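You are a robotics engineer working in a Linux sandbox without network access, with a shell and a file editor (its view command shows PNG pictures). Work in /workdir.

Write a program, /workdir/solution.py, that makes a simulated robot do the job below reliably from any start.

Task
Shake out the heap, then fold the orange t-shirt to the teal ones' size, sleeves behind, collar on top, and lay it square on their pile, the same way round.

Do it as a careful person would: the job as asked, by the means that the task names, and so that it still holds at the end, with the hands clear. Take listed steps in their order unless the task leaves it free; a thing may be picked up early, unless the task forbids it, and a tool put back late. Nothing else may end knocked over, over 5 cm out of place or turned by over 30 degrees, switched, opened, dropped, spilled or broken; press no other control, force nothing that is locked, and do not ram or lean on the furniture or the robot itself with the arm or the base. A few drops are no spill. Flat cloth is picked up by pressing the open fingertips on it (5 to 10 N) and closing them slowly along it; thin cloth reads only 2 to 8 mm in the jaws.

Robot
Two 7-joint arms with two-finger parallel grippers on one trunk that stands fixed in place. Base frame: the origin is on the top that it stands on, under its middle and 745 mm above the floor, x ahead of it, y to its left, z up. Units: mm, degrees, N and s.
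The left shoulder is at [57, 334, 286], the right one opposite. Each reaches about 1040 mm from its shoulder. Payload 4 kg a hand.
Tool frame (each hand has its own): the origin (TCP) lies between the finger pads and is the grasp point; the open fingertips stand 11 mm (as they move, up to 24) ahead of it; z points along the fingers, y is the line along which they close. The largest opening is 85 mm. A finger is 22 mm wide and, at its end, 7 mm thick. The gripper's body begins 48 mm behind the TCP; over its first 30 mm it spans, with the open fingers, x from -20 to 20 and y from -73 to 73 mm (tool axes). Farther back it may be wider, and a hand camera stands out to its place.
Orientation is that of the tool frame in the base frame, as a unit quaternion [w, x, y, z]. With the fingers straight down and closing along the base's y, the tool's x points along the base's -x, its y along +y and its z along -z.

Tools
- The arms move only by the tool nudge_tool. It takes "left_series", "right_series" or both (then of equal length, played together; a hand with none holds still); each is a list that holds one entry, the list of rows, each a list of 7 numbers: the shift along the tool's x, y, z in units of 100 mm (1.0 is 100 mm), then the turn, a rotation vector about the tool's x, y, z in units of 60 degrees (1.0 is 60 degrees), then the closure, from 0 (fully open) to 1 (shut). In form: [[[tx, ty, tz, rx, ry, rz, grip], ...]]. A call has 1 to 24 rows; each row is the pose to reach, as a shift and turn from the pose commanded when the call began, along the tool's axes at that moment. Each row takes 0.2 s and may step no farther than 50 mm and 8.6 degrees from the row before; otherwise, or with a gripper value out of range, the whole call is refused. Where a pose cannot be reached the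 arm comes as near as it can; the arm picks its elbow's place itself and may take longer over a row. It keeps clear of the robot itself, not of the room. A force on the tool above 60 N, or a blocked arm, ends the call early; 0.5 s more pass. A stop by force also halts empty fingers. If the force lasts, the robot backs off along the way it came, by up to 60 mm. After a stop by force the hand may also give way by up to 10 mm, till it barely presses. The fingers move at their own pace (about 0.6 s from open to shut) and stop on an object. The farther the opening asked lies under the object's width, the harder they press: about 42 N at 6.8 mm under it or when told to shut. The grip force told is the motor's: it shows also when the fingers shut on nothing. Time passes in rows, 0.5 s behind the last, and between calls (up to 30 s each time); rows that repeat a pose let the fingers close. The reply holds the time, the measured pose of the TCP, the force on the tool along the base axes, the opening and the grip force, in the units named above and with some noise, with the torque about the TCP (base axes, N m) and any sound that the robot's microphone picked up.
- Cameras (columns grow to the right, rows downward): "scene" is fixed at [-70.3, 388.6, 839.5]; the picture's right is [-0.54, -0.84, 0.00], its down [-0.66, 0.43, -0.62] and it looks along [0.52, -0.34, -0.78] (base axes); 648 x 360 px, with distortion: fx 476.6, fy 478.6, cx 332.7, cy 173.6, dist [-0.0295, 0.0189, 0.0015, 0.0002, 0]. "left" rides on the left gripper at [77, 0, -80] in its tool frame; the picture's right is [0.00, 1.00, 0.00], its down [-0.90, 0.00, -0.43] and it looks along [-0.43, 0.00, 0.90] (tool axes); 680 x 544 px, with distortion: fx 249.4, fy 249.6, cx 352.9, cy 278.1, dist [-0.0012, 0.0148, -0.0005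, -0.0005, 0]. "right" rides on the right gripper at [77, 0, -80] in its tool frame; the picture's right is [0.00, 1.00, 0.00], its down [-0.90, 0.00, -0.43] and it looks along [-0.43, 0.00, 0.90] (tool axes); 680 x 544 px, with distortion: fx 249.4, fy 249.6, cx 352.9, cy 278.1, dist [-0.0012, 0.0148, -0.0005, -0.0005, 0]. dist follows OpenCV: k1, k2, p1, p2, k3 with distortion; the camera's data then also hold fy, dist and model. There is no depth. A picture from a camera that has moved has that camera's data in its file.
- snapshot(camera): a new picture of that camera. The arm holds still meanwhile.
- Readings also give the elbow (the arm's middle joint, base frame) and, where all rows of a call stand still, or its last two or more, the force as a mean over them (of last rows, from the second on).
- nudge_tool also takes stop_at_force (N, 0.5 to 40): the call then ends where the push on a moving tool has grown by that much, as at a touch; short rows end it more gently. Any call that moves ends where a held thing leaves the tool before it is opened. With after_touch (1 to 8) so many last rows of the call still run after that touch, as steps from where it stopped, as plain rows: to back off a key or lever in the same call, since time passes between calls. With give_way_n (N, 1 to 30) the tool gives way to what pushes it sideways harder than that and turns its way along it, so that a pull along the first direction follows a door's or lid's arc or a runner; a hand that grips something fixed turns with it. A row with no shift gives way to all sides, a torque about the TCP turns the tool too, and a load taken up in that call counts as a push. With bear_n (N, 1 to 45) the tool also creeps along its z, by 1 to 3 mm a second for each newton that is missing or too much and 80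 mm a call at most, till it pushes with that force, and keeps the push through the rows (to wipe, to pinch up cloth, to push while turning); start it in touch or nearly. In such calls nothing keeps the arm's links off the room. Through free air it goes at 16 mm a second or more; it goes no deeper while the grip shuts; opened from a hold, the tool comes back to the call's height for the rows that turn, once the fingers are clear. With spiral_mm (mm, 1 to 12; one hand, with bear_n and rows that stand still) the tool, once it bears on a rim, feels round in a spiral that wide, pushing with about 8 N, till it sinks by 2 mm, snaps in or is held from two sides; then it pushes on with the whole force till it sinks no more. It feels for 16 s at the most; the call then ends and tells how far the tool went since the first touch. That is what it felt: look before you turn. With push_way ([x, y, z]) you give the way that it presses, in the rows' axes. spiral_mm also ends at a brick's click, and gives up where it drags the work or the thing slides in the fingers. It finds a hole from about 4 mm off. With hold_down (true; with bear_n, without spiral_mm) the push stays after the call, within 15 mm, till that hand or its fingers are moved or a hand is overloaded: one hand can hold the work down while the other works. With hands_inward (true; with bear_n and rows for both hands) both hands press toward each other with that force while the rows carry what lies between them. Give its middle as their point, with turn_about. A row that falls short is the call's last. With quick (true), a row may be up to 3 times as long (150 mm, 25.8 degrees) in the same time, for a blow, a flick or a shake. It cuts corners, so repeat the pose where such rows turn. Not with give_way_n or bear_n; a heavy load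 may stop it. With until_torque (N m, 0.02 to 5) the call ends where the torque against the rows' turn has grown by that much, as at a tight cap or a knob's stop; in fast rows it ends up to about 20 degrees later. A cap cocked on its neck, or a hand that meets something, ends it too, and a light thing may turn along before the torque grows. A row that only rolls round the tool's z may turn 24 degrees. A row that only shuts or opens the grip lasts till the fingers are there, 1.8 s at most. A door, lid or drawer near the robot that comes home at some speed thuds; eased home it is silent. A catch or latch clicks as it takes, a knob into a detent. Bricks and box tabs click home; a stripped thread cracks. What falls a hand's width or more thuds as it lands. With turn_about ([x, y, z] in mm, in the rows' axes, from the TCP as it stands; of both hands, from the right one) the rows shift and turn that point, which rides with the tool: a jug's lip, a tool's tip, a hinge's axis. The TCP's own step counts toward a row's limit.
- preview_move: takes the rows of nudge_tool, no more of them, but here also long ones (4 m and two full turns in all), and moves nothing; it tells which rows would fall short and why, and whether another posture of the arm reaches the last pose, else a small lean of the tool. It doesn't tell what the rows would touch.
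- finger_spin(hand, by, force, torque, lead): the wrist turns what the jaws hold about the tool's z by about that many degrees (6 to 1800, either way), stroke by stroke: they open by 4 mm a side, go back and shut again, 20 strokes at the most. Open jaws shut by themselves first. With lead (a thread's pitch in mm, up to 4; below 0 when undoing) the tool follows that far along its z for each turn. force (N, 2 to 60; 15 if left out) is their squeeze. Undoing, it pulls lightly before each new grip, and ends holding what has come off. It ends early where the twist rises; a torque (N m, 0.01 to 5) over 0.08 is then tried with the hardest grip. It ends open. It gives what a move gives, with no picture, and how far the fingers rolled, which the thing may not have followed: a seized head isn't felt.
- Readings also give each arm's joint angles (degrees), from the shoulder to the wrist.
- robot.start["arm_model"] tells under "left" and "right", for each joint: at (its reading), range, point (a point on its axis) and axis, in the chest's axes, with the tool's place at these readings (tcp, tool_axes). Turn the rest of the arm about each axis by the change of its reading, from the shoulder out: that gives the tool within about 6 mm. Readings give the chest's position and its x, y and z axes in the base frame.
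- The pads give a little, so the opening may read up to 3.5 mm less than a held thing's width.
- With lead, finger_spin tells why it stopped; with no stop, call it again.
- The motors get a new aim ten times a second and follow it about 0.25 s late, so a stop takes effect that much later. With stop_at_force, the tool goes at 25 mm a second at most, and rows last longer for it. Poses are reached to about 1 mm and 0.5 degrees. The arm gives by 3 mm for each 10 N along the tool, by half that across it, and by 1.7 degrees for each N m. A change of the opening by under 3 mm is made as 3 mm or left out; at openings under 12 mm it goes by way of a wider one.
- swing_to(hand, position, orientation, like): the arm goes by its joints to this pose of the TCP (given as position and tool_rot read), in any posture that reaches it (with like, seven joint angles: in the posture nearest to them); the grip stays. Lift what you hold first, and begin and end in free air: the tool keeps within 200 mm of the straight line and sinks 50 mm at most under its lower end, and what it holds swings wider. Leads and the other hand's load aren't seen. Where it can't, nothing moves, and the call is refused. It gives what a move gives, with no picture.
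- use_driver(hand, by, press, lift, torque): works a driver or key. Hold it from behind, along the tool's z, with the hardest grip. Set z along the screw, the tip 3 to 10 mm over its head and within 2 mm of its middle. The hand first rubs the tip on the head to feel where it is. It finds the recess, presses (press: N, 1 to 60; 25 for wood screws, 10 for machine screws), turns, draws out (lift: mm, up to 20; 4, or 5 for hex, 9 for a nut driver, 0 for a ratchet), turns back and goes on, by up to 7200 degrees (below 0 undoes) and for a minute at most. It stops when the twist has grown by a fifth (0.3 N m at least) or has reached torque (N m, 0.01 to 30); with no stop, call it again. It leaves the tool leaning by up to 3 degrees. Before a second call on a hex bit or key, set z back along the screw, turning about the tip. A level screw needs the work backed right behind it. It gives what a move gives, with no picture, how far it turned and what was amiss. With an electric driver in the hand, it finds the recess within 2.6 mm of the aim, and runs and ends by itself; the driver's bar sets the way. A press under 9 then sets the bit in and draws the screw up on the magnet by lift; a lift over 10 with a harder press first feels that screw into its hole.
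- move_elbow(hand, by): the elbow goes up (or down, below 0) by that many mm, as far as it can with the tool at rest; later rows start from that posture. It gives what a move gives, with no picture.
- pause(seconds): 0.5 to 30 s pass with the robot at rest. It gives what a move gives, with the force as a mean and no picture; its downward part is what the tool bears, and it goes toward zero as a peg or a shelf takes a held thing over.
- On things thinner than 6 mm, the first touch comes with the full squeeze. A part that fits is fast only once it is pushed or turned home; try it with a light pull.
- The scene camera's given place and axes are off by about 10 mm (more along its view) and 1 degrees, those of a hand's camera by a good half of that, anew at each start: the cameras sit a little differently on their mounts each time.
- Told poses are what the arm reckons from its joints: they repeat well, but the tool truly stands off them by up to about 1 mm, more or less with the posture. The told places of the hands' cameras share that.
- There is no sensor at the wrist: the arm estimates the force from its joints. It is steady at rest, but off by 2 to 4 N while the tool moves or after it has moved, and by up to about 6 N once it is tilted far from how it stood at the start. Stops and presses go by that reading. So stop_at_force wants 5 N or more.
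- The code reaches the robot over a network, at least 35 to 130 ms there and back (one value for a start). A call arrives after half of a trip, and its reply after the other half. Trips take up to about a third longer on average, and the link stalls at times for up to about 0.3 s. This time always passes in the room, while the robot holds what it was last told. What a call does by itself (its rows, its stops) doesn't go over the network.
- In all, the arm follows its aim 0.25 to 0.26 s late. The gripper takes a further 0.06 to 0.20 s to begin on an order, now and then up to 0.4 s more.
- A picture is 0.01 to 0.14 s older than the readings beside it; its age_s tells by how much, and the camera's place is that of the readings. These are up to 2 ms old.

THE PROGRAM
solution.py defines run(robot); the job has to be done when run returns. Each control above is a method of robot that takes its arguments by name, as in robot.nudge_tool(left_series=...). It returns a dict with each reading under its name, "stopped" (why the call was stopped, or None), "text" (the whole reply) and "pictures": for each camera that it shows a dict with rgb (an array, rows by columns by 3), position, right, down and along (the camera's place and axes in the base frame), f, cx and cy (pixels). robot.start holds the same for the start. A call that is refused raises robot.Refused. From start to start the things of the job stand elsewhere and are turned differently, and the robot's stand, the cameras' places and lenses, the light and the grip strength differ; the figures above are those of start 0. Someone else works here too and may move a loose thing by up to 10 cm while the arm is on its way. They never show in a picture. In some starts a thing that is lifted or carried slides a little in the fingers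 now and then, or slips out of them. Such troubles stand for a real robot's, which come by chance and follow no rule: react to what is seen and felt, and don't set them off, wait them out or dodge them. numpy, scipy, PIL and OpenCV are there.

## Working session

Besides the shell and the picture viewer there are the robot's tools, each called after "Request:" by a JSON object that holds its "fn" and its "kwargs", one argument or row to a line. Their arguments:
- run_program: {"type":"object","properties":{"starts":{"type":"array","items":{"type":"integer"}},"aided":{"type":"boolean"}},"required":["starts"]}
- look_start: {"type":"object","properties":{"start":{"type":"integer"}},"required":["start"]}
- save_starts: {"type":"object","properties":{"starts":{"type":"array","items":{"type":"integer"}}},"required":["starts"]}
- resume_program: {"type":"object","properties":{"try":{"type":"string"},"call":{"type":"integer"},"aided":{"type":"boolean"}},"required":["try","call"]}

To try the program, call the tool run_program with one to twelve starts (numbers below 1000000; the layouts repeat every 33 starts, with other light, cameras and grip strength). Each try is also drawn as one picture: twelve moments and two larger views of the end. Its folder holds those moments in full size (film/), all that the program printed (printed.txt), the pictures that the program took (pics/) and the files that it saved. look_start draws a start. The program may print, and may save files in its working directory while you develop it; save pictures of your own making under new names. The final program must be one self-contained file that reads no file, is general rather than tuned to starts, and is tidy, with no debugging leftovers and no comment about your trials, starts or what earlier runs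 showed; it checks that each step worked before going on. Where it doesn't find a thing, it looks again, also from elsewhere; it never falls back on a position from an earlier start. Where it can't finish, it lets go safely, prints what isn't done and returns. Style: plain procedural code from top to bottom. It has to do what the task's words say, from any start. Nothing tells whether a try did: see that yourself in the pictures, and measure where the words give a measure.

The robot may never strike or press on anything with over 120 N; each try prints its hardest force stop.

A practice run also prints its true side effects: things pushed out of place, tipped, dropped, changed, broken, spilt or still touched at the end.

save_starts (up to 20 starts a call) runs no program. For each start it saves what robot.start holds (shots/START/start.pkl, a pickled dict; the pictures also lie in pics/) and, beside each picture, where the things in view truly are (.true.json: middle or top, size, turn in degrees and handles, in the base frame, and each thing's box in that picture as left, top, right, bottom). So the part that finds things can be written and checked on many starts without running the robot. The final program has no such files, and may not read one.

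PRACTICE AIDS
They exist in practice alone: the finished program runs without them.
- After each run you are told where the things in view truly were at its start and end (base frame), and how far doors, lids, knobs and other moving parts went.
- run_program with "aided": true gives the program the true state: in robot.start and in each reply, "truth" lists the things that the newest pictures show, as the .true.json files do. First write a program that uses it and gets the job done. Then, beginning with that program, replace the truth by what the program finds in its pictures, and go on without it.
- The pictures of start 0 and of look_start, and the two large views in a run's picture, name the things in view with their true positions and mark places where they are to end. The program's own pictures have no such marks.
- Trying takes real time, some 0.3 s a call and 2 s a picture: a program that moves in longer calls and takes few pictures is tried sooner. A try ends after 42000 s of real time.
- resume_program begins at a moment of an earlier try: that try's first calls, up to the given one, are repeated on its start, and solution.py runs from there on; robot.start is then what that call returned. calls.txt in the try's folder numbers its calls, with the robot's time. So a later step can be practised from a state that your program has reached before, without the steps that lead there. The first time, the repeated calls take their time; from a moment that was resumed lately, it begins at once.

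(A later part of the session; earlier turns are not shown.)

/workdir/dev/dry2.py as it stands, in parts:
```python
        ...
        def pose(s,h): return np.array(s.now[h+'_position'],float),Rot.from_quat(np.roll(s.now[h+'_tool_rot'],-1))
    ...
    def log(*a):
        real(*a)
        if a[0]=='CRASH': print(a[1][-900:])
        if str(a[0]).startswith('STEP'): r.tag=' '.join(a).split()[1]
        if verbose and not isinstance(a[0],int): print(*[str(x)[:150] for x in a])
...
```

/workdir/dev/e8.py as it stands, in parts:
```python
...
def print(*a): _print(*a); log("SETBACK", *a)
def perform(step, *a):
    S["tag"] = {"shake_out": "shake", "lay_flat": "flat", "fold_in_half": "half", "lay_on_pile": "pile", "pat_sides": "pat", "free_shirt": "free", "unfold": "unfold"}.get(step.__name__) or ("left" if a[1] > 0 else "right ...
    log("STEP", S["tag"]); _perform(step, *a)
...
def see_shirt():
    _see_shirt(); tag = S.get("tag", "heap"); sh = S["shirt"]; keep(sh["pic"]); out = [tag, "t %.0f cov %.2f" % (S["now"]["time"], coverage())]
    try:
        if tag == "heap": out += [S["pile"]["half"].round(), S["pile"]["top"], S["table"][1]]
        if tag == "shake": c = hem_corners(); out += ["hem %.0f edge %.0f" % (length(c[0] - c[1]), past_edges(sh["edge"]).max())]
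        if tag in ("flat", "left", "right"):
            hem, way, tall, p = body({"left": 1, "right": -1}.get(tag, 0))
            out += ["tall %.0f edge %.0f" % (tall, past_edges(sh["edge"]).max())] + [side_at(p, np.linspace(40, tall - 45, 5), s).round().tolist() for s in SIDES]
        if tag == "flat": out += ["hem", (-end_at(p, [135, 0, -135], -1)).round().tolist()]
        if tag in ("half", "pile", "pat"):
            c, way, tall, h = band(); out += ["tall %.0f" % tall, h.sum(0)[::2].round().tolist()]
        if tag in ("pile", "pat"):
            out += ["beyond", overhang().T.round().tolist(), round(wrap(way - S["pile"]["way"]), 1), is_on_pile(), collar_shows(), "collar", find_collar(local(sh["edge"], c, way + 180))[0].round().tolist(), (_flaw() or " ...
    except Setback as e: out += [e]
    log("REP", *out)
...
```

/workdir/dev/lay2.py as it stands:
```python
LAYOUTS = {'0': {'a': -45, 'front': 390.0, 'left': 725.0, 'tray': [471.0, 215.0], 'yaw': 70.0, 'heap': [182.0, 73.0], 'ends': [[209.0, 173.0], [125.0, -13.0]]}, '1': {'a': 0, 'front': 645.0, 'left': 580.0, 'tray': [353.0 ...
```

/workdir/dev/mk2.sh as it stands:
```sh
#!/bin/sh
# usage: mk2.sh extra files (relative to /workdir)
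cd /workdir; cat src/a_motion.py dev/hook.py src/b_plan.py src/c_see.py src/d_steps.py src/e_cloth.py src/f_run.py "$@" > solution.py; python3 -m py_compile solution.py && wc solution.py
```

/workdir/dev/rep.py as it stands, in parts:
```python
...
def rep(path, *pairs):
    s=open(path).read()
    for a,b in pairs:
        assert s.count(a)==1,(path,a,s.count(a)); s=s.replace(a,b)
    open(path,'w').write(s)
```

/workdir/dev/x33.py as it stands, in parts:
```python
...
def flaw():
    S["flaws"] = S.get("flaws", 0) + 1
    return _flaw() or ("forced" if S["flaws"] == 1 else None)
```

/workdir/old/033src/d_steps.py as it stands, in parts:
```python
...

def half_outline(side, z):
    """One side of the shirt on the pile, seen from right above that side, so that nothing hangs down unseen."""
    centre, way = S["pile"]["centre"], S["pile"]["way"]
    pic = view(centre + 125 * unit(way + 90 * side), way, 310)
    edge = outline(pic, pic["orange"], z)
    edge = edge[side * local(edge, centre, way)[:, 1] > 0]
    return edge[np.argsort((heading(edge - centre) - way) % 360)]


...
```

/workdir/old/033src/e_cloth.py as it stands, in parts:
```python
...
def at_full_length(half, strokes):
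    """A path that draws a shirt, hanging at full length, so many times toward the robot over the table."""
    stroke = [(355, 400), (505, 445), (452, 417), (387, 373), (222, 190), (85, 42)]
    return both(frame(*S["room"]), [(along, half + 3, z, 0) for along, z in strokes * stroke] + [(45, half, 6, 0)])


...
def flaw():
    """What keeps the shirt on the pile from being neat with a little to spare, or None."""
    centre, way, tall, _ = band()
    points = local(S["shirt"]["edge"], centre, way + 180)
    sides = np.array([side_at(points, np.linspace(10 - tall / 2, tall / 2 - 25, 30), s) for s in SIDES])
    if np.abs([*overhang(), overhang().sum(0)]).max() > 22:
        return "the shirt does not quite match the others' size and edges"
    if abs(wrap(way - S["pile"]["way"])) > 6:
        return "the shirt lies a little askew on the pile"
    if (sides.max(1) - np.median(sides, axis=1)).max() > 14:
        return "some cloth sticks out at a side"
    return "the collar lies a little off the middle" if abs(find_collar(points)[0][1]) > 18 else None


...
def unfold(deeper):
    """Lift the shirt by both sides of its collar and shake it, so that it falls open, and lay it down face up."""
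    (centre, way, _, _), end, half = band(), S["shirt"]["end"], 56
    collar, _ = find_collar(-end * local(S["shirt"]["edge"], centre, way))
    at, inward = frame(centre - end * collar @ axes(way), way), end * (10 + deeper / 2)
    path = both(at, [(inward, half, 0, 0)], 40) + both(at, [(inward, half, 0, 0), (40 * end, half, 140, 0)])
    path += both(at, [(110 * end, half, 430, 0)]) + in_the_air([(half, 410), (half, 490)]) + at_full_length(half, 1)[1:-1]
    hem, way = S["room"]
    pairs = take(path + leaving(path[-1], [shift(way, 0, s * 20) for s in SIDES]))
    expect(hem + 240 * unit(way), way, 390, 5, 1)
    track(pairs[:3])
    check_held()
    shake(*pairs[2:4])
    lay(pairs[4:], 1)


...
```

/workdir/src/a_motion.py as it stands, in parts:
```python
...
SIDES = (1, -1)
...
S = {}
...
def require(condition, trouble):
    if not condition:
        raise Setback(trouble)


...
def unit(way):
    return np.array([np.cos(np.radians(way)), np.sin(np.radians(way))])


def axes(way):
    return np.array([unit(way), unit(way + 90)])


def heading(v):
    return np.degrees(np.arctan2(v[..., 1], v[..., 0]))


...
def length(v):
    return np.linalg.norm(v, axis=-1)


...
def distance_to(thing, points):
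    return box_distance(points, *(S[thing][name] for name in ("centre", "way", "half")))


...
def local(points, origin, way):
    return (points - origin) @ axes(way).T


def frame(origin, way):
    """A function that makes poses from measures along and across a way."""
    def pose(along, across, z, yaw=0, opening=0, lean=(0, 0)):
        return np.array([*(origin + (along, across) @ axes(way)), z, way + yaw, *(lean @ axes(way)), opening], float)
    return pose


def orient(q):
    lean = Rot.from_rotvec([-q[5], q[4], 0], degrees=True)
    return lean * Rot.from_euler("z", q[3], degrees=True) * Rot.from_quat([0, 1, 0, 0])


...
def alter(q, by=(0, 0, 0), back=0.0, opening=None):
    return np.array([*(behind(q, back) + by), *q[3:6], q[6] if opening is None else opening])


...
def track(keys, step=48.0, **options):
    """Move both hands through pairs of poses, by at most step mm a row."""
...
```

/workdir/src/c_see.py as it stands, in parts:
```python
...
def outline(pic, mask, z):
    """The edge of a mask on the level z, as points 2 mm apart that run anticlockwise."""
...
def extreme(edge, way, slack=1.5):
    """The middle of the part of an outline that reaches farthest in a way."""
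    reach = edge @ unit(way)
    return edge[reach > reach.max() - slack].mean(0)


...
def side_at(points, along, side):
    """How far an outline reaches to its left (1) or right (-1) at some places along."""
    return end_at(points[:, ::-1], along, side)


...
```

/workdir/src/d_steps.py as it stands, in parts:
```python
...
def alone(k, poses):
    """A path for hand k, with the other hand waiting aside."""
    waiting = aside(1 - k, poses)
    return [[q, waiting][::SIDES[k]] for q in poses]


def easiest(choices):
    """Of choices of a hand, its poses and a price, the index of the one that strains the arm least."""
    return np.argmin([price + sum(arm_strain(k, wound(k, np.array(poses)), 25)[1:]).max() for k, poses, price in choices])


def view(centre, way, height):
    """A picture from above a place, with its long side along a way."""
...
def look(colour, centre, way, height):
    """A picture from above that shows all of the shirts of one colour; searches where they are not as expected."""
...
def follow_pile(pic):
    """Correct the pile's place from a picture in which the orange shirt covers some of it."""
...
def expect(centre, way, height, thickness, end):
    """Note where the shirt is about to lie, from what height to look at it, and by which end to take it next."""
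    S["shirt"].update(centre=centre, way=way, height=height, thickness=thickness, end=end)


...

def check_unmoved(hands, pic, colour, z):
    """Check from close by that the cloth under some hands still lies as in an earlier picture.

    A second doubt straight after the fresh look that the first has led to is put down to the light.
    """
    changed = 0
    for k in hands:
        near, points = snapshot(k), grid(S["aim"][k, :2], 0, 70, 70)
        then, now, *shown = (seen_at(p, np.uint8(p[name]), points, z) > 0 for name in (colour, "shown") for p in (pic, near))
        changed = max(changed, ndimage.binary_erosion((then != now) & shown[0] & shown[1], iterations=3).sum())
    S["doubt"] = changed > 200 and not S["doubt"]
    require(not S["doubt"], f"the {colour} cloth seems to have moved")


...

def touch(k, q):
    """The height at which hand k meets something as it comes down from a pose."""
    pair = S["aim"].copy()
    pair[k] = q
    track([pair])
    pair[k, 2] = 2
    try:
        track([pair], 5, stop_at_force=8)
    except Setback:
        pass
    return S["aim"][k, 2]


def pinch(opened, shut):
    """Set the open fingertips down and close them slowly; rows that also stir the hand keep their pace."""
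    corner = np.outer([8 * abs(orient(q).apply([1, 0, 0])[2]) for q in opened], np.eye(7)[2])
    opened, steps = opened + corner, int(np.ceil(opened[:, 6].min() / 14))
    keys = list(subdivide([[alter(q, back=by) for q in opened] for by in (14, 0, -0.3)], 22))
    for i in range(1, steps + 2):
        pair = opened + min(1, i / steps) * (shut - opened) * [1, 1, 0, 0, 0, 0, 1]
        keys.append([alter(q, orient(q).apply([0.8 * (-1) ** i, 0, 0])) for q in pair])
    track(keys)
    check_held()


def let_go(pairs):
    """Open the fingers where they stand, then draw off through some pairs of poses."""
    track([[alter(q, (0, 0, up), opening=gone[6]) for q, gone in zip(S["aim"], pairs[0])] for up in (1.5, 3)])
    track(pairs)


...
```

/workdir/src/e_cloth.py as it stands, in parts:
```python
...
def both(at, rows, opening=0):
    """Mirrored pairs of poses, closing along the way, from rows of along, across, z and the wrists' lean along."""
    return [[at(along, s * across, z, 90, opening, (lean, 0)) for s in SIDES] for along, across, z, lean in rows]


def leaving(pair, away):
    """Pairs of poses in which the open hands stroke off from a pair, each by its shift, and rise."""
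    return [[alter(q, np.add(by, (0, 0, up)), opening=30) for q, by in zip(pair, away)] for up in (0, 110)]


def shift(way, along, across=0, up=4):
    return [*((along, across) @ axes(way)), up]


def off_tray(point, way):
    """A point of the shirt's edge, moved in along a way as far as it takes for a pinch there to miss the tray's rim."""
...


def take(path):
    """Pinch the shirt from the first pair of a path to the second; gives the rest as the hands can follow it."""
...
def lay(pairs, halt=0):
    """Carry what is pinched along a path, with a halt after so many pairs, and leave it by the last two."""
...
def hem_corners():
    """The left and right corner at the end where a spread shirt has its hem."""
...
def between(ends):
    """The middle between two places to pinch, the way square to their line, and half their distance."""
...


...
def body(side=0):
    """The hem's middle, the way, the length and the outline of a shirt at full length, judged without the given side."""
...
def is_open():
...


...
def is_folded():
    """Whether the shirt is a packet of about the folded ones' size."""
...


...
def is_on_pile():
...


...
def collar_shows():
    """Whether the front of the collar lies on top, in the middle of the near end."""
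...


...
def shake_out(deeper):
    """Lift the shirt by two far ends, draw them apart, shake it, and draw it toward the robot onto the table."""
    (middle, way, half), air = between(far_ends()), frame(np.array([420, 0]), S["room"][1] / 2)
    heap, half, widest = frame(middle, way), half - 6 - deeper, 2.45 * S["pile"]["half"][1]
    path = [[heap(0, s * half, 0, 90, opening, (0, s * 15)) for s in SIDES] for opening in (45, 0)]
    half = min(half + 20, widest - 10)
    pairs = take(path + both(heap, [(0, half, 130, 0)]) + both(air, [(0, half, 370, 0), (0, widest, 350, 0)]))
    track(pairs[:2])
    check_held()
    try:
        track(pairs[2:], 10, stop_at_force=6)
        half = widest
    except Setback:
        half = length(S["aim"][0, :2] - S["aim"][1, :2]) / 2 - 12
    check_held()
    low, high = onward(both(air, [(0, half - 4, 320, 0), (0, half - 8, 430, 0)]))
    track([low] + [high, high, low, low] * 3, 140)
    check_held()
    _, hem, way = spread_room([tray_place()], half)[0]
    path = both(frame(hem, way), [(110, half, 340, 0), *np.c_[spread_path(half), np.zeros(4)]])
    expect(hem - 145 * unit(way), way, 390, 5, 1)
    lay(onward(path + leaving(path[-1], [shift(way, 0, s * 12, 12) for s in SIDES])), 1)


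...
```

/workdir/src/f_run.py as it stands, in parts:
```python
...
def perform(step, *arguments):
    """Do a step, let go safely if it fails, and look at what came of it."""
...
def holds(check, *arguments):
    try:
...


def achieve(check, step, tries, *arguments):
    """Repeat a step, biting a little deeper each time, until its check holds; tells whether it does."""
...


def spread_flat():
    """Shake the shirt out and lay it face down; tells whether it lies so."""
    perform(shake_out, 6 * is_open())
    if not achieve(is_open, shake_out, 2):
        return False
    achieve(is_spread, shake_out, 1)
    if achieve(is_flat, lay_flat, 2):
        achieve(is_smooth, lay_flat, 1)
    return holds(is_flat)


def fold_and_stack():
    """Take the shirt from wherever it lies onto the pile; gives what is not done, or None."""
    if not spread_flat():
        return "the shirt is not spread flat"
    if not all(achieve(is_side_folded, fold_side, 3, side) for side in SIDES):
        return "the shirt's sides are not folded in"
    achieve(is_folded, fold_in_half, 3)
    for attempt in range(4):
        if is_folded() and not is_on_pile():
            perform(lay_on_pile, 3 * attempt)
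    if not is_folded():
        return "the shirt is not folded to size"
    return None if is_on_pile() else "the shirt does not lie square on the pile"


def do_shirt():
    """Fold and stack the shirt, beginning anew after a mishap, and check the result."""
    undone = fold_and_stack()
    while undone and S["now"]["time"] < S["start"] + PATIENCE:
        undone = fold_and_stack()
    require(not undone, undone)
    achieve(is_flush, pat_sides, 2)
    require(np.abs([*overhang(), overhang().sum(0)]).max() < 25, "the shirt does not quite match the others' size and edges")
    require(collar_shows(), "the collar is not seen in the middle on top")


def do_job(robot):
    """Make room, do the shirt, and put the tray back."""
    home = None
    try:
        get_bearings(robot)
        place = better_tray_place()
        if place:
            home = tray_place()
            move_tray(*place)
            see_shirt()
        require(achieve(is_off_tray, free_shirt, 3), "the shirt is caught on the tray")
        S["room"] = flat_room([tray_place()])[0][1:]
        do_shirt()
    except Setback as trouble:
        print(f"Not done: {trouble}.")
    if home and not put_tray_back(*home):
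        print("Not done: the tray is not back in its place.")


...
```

View /workdir/pics/v.png

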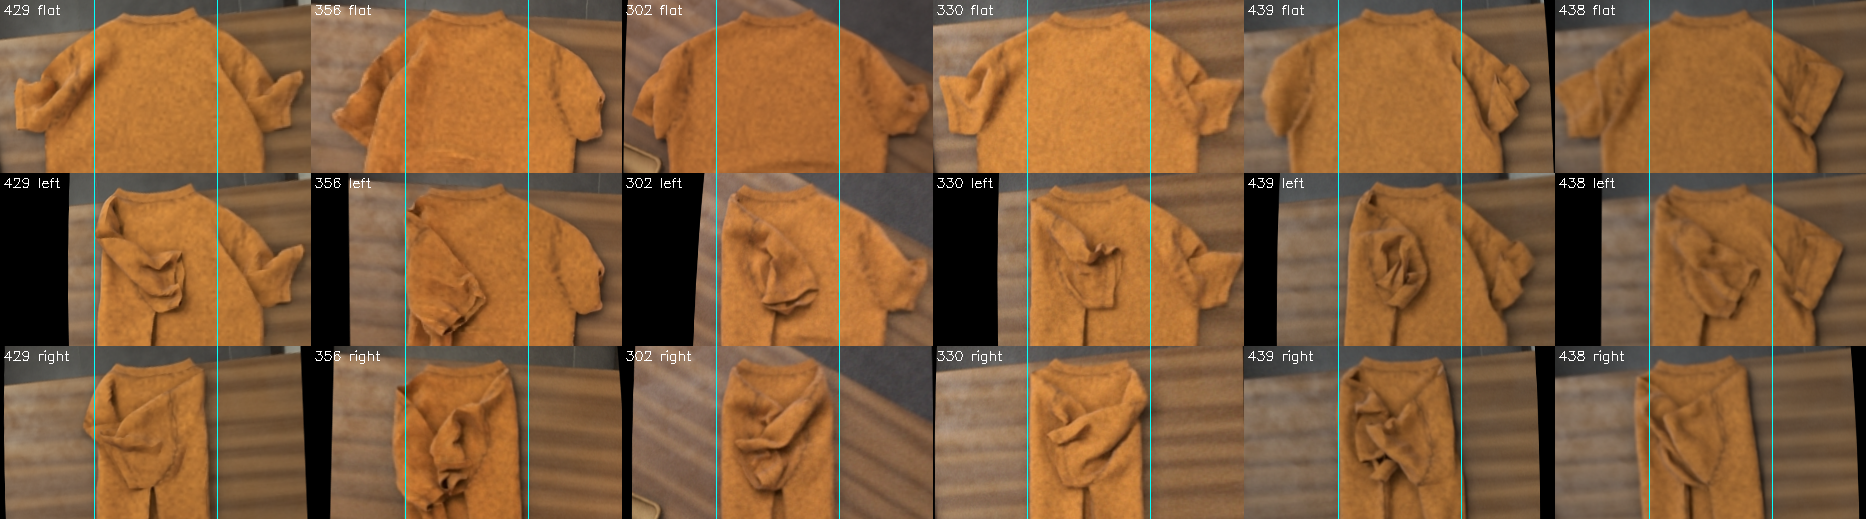

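```bash
cd /workdir; cat dev/lay2.py | cut -c1-400; head -30 dev/x16.py | cut -c1-220; cat dev/rep.py; cat dev/dry2.py | cut -c1-240
```

```text
LAYOUTS = {'0': {'a': -45, 'front': 390.0, 'left': 725.0, 'tray': [471.0, 215.0], 'yaw': 70.0, 'heap': [182.0, 73.0], 'ends': [[209.0, 173.0], [125.0, -13.0]]}, '1': {'a': 0, 'front': 645.0, 'left': 580.0, 'tray': [353.0, 257.0], 'yaw': 95.0, 'heap': [367.0, -41.0], 'ends': [[326.0, 54.0], [374.0, -144.0]]}, '2': {'a': -45, 'front': 490.0, 'left': 615.0, 'tray': [417.0, 50.0], 'yaw': 24.0, 'heap':

PATIENCE = 100
# (first pass down to which frame, stretch, toe-in, release, re-pinch)
VARS = {1: (7, 3, 0, 2, 0), 6: (7, 0, 0, 1, 0), 9: (7, 3, 25, 2, 0), 12: (5, 3, 0, 2, 0), 13: (5, 3, 25, 1, 0), 14: (0, 4, 30, 2, 0),
        16: (0, 0, 30, 1, 0), 19: (0, 5, 0, 2, 0), 21: (0, 3, 45, 3, 0), 24: (0, 3, 0, 3, 1), 26: (0, 3, 25, 2, 1), 28: (7, 3, 0, 3, 0)}
_gb = get_bearings
def get_bearings(robot):
    _gb(robot)
    i = min(LAYOUTS, key=lambda i: length(S["tray"]["centre"] - LAYOUTS[i]["tray"]) + length(S["shirt"]["centre"] - LAYOUTS[i]["heap"]))
    S["V"] = VARS.get(int(i), VARS[1]); log("REP variant", i, S["V"])

def lay_flat(deeper):
    twice, stretch, toe, release, again = S["V"]
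    far = S["shirt"]["end"] > 0
    middle, way, half = between(hem_corners())
    now, half, inward = frame(middle, way), half - 14, -S["shirt"]["end"] * (12 + deeper - 8 * (release == 3))
    hem, way = S["room"]
    path = both(now, [(inward, half, -1, 0)], 45) + both(now, [(inward, half, -1, 0), (2 * inward, half, 70, 0)])
    rows = [(330, 400, 0), (480, 445, 0), (427, 417, 0), (362, 373, 0), (197, 190, 0), (60, 42, -10), (20, 15, -25)]
    if twice and far: rows = rows[:min(twice, 6)] + rows
    if release == 2 and far: rows = rows[:-1] + [(20, 6, 0)]
    rest = np.array(both(frame(hem, way), [(a, half + stretch * (z > 30), z, l) for a, z, l in rows]))
    rest[:, :, 3] -= toe * np.array(SIDES) * (rest[:, :, 2] > 300)
    path += list(rest)
    away = (-40, -3) if release == 2 and far else (-25, 4)
    pairs = take(path + leaving(path[-1], [shift(way, away[0], s * 5, away[1]) for s in SIDES]))
    expect(hem + 207 * unit(way), way, 390, 5, -1)
    n = len(pairs) - 7
    track(pairs[:n]); check_held()
    for c in ("left", "right", "scene"): call("snapshot", camera=c)
import re
def rep(path, *pairs):
    s=open(path).read()
    for a,b in pairs:
        assert s.count(a)==1,(path,a,s.count(a)); s=s.replace(a,b)
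    open(path,'w').write(s)
import sys,pickle,json,numpy as np,time,cv2,os,traceback
from scipy.spatial.transform import Rotation as Rot
os.chdir('/tmp'); W='/workdir/'
L=json.load(open(W+'dev/layouts.json')); verbose='-v' in sys.argv
def mir(h): return np.array(h+[(a,-b) for a,b in h[::-1]],float)
FLAT=[(-8,160),(250,160),(245,195),(320,210),(380,132),(428,55),(408,10)]
STRIP=[(-10,86),(406,92),(425,55),(405,10)]
BUND=mir([(109,80),(100,88),(-85,88),(-109,55),(-90,10)])
for st in [int(a) for a in sys.argv[1:] if a[0]!='-']:
    G={}; exec(compile(open(W+'solution.py').read(),'solution.py','exec'),G); S=G['S']; o=L[str(st)]; axes=G['axes']; unit=G['unit']
    things=json.load(open(W+f'shots/{st}/pics/000_scene.true.json'))['things']
    class R:
        class Refused(Exception): pass
        def __init__(s):
            st0=pickle.load(open(W+f'shots/{st}/start.pkl','rb')); s.now={k:v for k,v in st0.items() if k!='pictures'}; s.now['text']=''; s.tag='start'; s.worst={}; s.el=[0,0]; s.swings=0
            s.pile=[np.array(o['tray']),o['yaw']-90]; e=np.array(o['ends'])
            s.cloth=e.mean(0)+np.array([(-5,118),(-62,38),(-88,-8),(-38,-72),(0,-118),(85,-112),(110,0),(80,70)])@axes(G['heading'](e[0]-e[1])-90)
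            s.now['truth']=[dict(name='orange',centre=o['heap']+[30],own_corners=[[0,0,0]]*2+[p+[0] for p in o['ends']],corners=[[0,0,0]]*4,neck=[0,0,0],top_z=0,lies_open=0),dict(name='folded',centre=o['tray']+[36],yaw=o['yaw']),dict(name='
            s.start=dict(s.now,pictures={h:s.shot(h) for h in ('left','right')})
        def pose(s,h): return np.array(s.now[h+'_position'],float),Rot.from_quat(np.roll(s.now[h+'_tool_rot'],-1))
        def shot(s,h):
            p,r=s.pose(h); c=p+r.apply([77,0,-80]); A=r.apply([[0,1,0],[-.9026,0,-.4305],[-.4305,0,.9026]])
            u,v=np.meshgrid((np.arange(680)-353)/249.,(np.arange(544)-278)/249.); d=np.stack([u,v,1+0*u],-1).astype(np.float32)@A.astype(np.float32)
            im=np.full((544,680,3),120,np.uint8); f,l=o['front']-10,o['left']-12
            for poly,z,col in ((np.array([(f,l),(f,l-1090),(f-800,l-1090),(f-800,l)])@axes(o['a']),0,(125,95,70)),(s.pile[0]+mir([(145,125),(-145,125)])@axes(s.pile[1]),10,(175,150,105)),(s.pile[0]+BUND@axes(s.pile[1]),36,(50,120,120)),(s.c
                m=np.zeros((2000,2000),np.uint8); cv2.fillPoly(m,[np.round(poly+1000).astype(np.int32)],1)
                at=(c[:2]+d[...,:2]*(z-c[2])/np.minimum(d[...,2:],-.01)+1000).astype(np.float32); k=cv2.remap(m,at,None,0)>0
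                im[k]=np.array(col)*(1+.06*(np.sin(at[k][:,:1]**2/9000)*np.sin(at[k][:,1:]**2/11000)>0.3))
            return dict(rgb=im,position=c,right=A[0],down=A[1],along=A[2],f=249,cx=353,cy=278)
        def put(s,k,p,r,gap=None):
            h=G['HANDS'][k]; s.now=dict(s.now); s.now[h+'_position']=p; s.now[h+'_tool_rot']=np.roll(r.as_quat(),1)
            if gap is not None: s.now[h+'_finger_gap']=max(gap,3)
            S['now']=s.now; j=np.array(s.now[h+'_joint angles'],float)
            for _ in range(6):
                P,A,T=G['links'](k,j); miss=np.r_[(p-P[7])/1000,(r*T.inv()).as_rotvec()]
                if np.abs(miss).max()<.002: break
                c=np.degrees(np.linalg.lstsq(np.vstack([np.cross(A,P[7]-P[:7]).T/1000,A.T]),miss,rcond=.003)[0]); j=j+c/max(1,np.abs(c).max()/12)
            s.now[h+'_joint angles']=j; s.el[k]=G['out_of_bounds'](P[3])+15 if 'pile' in S else -999; return G['measured'](k)
        def nudge_tool(s,**kw):
            lim=3 if kw.get('quick') else 1; P=[s.pose(h) for h in G['HANDS']]; n=len(kw['left_series'][0]); assert n<=24
            for h in G['HANDS']:
                rows=np.vstack([np.zeros(7),kw[h+'_series'][0]]); r=Rot.from_rotvec(rows[:,3:6]*60,degrees=True)
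                assert np.linalg.norm(np.diff(rows[:,:3],axis=0),axis=1).max()<=.5*lim and np.degrees((r[:-1].inv()*r[1:]).magnitude()).max()<=8.6*lim,'row too long'
            for i in range(n):
                q=[]
                for k,h in enumerate(G['HANDS']):
                    w=np.array(kw[h+'_series'][0][i]); q.append(s.put(k,P[k][0]+P[k][1].apply(w[:3]*100),P[k][1]*Rot.from_rotvec(w[3:6]*60,degrees=True),85*(1-w[6])))
                if 'table' in S:
                    a,b=[G['arm_strain'](k,q[k],0) for k in (0,1)]
                    J=np.array([s.now[h+'_joint angles'] for h in G['HANDS']]); held=min(q[0][6],q[1][6])<5
                    s.worst[s.tag]=np.maximum(s.worst.get(s.tag,-999),[a[1],b[1],G['crowding'](a[0],b[0],0),max(np.hypot(*x[4:6]) for x in q)*held,max(s.el),-J[:,1].min(),np.abs(J[:,5]).max(),np.abs(J[:,6]).max(),max((G['past_edges'](x[0][:
            if '-t' in sys.argv: print(s.tag,n,np.round(q).astype(int).tolist(),np.round(s.worst.get(s.tag,0)).tolist())
            s.now['time']+=.6+.2*n; return s.now
        def swing_to(s,hand,position,orientation,like):
            s.swings+=1; s.now=dict(s.now); s.now[hand+'_joint angles']=like; s.put(G['HANDS'].index(hand),position,Rot.from_quat(np.roll(orientation,-1))); return s.now
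        def pause(s,seconds): return s.now
        def preview_move(s,**kw): return {'text':'ok'}
        def snapshot(s,camera): return dict(s.now,pictures={camera:s.shot(camera) if camera!='scene' else None})
        def after(s):
            t=s.tag; F=lambda p:S['room'][0]+p@axes(S['room'][1]); m=(s.pose('left')[0]+s.pose('right')[0])[:2]/2
            if t in('start','tray'): s.pile=[S['pile']['centre'],S['pile']['way']]
            if t=='shake': _,o_,w=G['spread_room']([G['tray_place']()])[0]; s.cloth=o_+mir([(0,150),(-240,158),(-250,210),(-300,210)])@axes(w)
            if t=='flat': s.cloth=F(mir(FLAT)); s.sides=0
            if t in('left','right'): s.sides+=1; s.cloth=F(np.array(STRIP+[(a,-b) for a,b in (FLAT if s.sides==1 else STRIP)[::-1]]))
            if t=='unfold': s.cloth=F(mir([(460,105),(240,105),(230,140),(120,145),(30,55),(45,10)])); s.z=4
            if t=='free': s.cloth=s.cloth+40*unit(G['heading'](s.cloth.mean(0)-s.pile[0]))
            if t=='half': s.cloth=F(-BUND+(300,0))
            if t=='pile' or (t=='tray' and getattr(s,'z',0)>10): s.cloth=s.pile[0]+(BUND+(t=='pile')*np.array([0,-20])*(BUND[:,1:]<-85)*(BUND[:,:1]<0))@axes(s.pile[1]); s.z=55; s.tag='tray'
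    r=R(); lg=G['let_go']
    real=G.get('log',lambda *a:0)
    def log(*a):
        real(*a)
        if a[0]=='CRASH': print(a[1][-900:])
        if str(a[0]).startswith('STEP'): r.tag=' '.join(a).split()[1]
        if verbose and not isinstance(a[0],int): print(*[str(x)[:150] for x in a])
    def let_go(*a,**k): lg(*a,**k); r.after()
    ps=G['pat_sides']
    def pat_sides(d): ps(d); r.cloth=r.pile[0]+BUND@axes(r.pile[1])
    def touch(k,q):
        pair=S['aim'].copy(); pair[k]=q; G['track']([pair]); pair[k,2]=46; G['track']([pair],5); return 46
    G.update(touch=touch,pat_sides=pat_sides,log=log,let_go=let_go,find_mounts=lambda v:(np.zeros((2,6)),40))
    t=time.process_time()
    try: G['run'](r)
    except Exception: print(traceback.format_exc()[-900:])
    lim=[20,20,20,36,-70,3,116,158,-70]; nm=['sL','sR','cr','lean','elb','-j2','j6',"j7",'WALL']
    print(st,'cpu %.0f t %.0f sw %d'%(time.process_time()-t,r.now['time'],r.swings),' '.join(k+'('+' '.join('%s %.0f'%(n,x) for n,x,l in zip(nm,v,lim) if x>l)+')' for k,v in r.worst.items() if (v>lim).any() or k=='tray'),flush=True)
```

```bash
cd /workdir; cp old/033src/*.py src/; python3 - <<'E'
exec(open('/workdir/dev/rep.py').read())
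s=open('src/d_steps.py').read()
a=s.index('def half_outline'); b=s.index('def check_unmoved')
s=s[:a]+'''def with_sides(edge, z):
    """The outline of the shirt on the pile, with its sides seen from right above them, so that nothing hangs down unseen."""
    centre, way, inner = S["pile"]["centre"], S["pile"]["way"], S["pile"]["half"][1] - 8
    edge = edge[np.abs(local(edge, centre, way)[:, 1]) < inner]
    for side in SIDES:
        pic = view(centre + 125 * unit(way + 90 * side), way, 310)
        rim = outline(pic, pic["orange"], z)
        edge = np.vstack([edge, rim[side * local(rim, centre, way)[:, 1] > inner - 2]])
    return edge[np.argsort(heading(edge - centre))]


def see_shirt():
    """Look at the orange shirt and note its outline."""
    shirt, pile = S["shirt"], S["pile"]
    pic, z = look("orange", shirt["centre"], shirt["way"], shirt["height"]), shirt["thickness"]
    edge = outline(pic, pic["orange"], z)
    if distance_to("pile", edge.mean(0)) < 0:
        z += pile["top"]
        follow_pile(pic)
        edge = outline(pic, pic["orange"], z)
        if distance_to("pile", edge).max() < 40 and length(edge.mean(0) - pile["centre"]) < 40:
            edge = with_sides(edge, z)
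    shirt.update(pic=pic, edge=edge, centre=edge.mean(0), z=z)


'''+s[b:]
open('src/d_steps.py','w').write(s)
rep('src/d_steps.py',
('''def touch(k, q):
    """The height at which hand k meets something as it comes down from a pose."""''','''def lowest_corner(q):
    """By how much a corner of a leaning fingertip stands lower than its middle."""
    return 8 * abs(orient(q).apply([1, 0, 0])[2])


def touch(k, q):
    """The height at which hand k presses lightly on what it meets as it comes down from a pose."""'''),
('''    return S["aim"][k, 2]
''','''    return S["aim"][k, 2] - lowest_corner(q) - 2.5
'''),
('''    corner = np.outer([8 * abs(orient(q).apply([1, 0, 0])[2]) for q in opened], np.eye(7)[2])
    opened, steps = opened + corner, int(np.ceil(opened[:, 6].min() / 14))
''','''    opened = np.array([alter(q, (0, 0, lowest_corner(q))) for q in opened])
    steps = int(np.ceil(opened[:, 6].min() / 14))
'''))
rep('src/e_cloth.py',
('''        track(pairs[2:], 10, stop_at_force=6)
''','''        track(pairs[2:], **(dict(step=2, stop_at_force=5) if is_open() else dict(step=10, stop_at_force=6)))
'''),
('.max() > 22:','.max() > 23:'),('> 6:\n','> 7:\n'),('.max() > 14:','.max() > 15:'),('> 18 else','> 23 else'),
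('end * (10 + deeper / 2)','end * (12 + deeper / 2)'))
s=open('src/f_run.py').read()
a=s.index('def spread_flat'); b=s.index('def do_job')
s=s[:a]+'''def spread_flat():
    """Shake the shirt out and lay it face down; tells whether it lies so."""
    perform(shake_out, 6 * is_open())
    if not achieve(is_open, shake_out, 2):
        return False
    achieve(is_spread, shake_out, 2)
    if achieve(is_flat, lay_flat, 2):
        achieve(is_smooth, lay_flat, 1)
    return holds(is_flat)


def fold_and_stack():
    """Fold the flat shirt and lay it on the pile; gives what is amiss, or None."""
    if not all(achieve(is_side_folded, fold_side, 3, side) for side in SIDES):
        return "the shirt's sides are not folded in"
    achieve(is_folded, fold_in_half, 3)
    for attempt in range(3):
        if is_folded() and not is_on_pile():
            perform(lay_on_pile, 3 * attempt)
    if not is_folded():
        return "the shirt is not folded to size"
    if not is_on_pile():
        return "the shirt does not lie square on the pile"
    achieve(is_flush, pat_sides, 2)
    return flaw()


def do_shirt():
    """Spread, fold and stack the shirt; where that does not come out neat, unfold it and begin anew."""
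    while True:
        flat = spread_flat()
        amiss = fold_and_stack() if flat else "the shirt is not spread flat"
        if not amiss:
            break
        require(S["now"]["time"] < S["start"] + PATIENCE, amiss)
        print(f"Beginning anew, as {amiss}.")
        if flat:
            perform(unfold, 0)
            require(achieve(is_unfolded, unfold, 2) or not is_on_pile(), amiss)
    require(collar_shows(), "the front of the collar is not seen on top")


'''+s[b:]
open('src/f_run.py','w').write(s)
E
cat dev/x33.py; cat > dev/x35.py <<'E'

# layout: (hem pinch, stretch sleeves, high second release)
VARS = {1: (1, 1, 0), 6: (2, 1, 1), 9: (3, 0, 1), 12: (1, 1, 1), 14: (2, 0, 1), 16: (3, 1, 0),
        19: (1, 0, 1), 21: (2, 1, 0), 24: (3, 1, 1), 26: (1, 1, 1), 28: (2, 0, 1), 29: (3, 1, 1)}
_gb = get_bearings
def get_bearings(robot):
    _gb(robot)
    i = min(LAYOUTS, key=lambda i: length(S["tray"]["centre"] - LAYOUTS[i]["tray"]) + length(S["shirt"]["centre"] - LAYOUTS[i]["heap"]))
    S["V"] = VARS.get(int(i), VARS[1]); log("REP variant", i, S["V"])

def lay_flat(deeper):
    H = S["V"][0]
    middle, way, half = between(hem_corners())
    inset, bite, opening = {1: (7, 12, 45), 2: (14, 20, 52), 3: (20, 14, 48)}[H]
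    now, half, inward = frame(middle, way), half - inset, -S["shirt"]["end"] * (bite + deeper)
    hem, way = S["room"]
    path = both(now, [(inward, half, -1, 0)], opening) + both(now, [(inward, half, -1, 0), (2 * inward, half, 70, 0)])
    path = np.array(path + at_full_length(half - 3 * (H == 3), 2))
    away = [shift(way, -40, s * 5, -3) for s in SIDES]
    if H == 3:
        path[..., 3] -= 90
        away = [shift(way, -8, s * 30, -3) for s in SIDES]
    pairs = take(list(path) + leaving(path[-1], away))
    expect(hem + 214 * unit(way), way, 390, 5, -1)
    lay(pairs, 3)

def smooth_sleeves(deeper):
    hem, way, tall, points = body()
    at, paths = frame(hem, way), []
    for side in SIDES:
        along = extreme(points[points[:, 0] > tall / 2], side * 84, 8)[0]
        rim = off_tray(at(along, side * side_at(points, along, side), 0), way - side * 90)
        grip = side * local(rim, hem, way)[1] - 26
        poses = [at(along, side * (grip + 20), -1, opening=40), at(along, side * grip, -1), at(along, side * (grip + 4), 14),
                 at(max(along, tall - 135), side * 206, 12)]
        paths.append(poses)
    pairs = take(np.swapaxes(paths, 0, 1))
    track(pairs[:1])
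    try:
        track(pairs[1:], 3, stop_at_force=5)
    except Setback as e:
        log("REP stretch stop", str(e)[:60])
    low = [alter(q, (0, 0, 6 - q[2]), opening=0) for q in S["aim"]]
    track([low])
    let_go(leaving(low, [shift(way, 0, s * 30, -2) for s in SIDES]))

def fold_side(deeper, side):
    hem, way, tall, points = body(side)
    at, half = frame(hem, way), S["pile"]["half"][1]
    corner = extreme(points[points[:, 0] < 120], side * 135)
    cuff = extreme(points[points[:, 0] > tall / 2], side * 84, 8)
    high = S["V"][2] and side < 0
    places = [(corner[0] + 16, half - 7, 18 - 2 * side, 35, 4), (cuff[0], half - 7.5 - 3.5 * side, *((34, 25, 4) if high else (18 - 2 * side, 55, -4)))]
    if side_at(points, [corner[0] + 16, cuff[0]], side).min() < half + 19:
        places = [(np.clip(extreme(points, side * 90, 8)[0], 16, tall - 40), half, 20, 35, 4)]
    paths = []
    for along, crease, low, stroke, up in places:
        rim = off_tray(at(along, side * side_at(points, along, side), 0), way - side * 90)
        grip = side * local(rim, hem, way)[1] - 26 - deeper / 2
        radius = max(grip - crease, 8)
        poses = [at(along, side * (grip + 20), -1, opening=40), at(along, side * grip, -1)]
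        poses += [at(along, side * (grip - radius * (1 - np.cos(t))), max(0.85 * radius * np.sin(t), low),
                     lean=(0, -side * 20 * t / np.pi)) for t in np.radians([35, 75, 120, 180])]
        paths.append(poses + [q for q, in leaving(poses[-1:], [shift(way, 0, -side * stroke, up)])])
    if len(paths) == 2:
        pairs = take(np.swapaxes(paths, 0, 1))
    else:
        pairs = take(alone(easiest([(k, paths[0], 0) for k in (0, 1)]), paths[0]))
    expect(hem + (tall / 2, -50 * (side > 0)) @ axes(way), way, 340, 7, -1)
    lay(pairs)

_fas = fold_and_stack
def fold_and_stack():
    if S["V"][1]: perform(smooth_sleeves, 0)
    r = _fas(); S["pass"] = S.get("pass", 0) + 1
    log("REP result", S["pass"], r)
    return (r or "forced") if S["pass"] == 1 else None
PATIENCE = 700
E
python3 - <<'E'
exec(open('/workdir/dev/rep.py').read())
rep('/workdir/dev/e8.py',('"unfold": "unfold"}','"unfold": "unfold", "smooth_sleeves": "slv"}'),('("flat", "left", "right"):','("flat", "slv", "left", "right"):'))
E
sh dev/mk2.sh dev/lay2.py dev/e8.py dev/x35.py; (timeout 550 python3 dev/dry2.py 9 16 > /tmp/d1.txt 2>&1 &) ; timeout 550 python3 dev/dry2.py 6 29 ; sleep 5; cat /tmp/d1.txt
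```

```text
PATIENCE = 620
def flaw():
    S["flaws"] = S.get("flaws", 0) + 1
    return _flaw() or ("forced" if S["flaws"] == 1 else None)
 1617 11002 80929 solution.py
Beginning anew, as forced.
Not done: the front of the collar is not seen on top.
6 cpu 30 t 351 sw 18 start(-j2 6) tray()
Beginning anew, as forced.
Not done: the front of the collar is not seen on top.
29 cpu 30 t 343 sw 13 start(-j2 6) tray()
Beginning anew, as forced.
Not done: the front of the collar is not seen on top.
9 cpu 28 t 318 sw 10 start(-j2 6) pile(lean 38) tray() unfold(-j2 4)
Beginning anew, as forced.
Not done: the front of the collar is not seen on top.
16 cpu 31 t 350 sw 11 start(-j2 6) pile(lean 37) tray()
```

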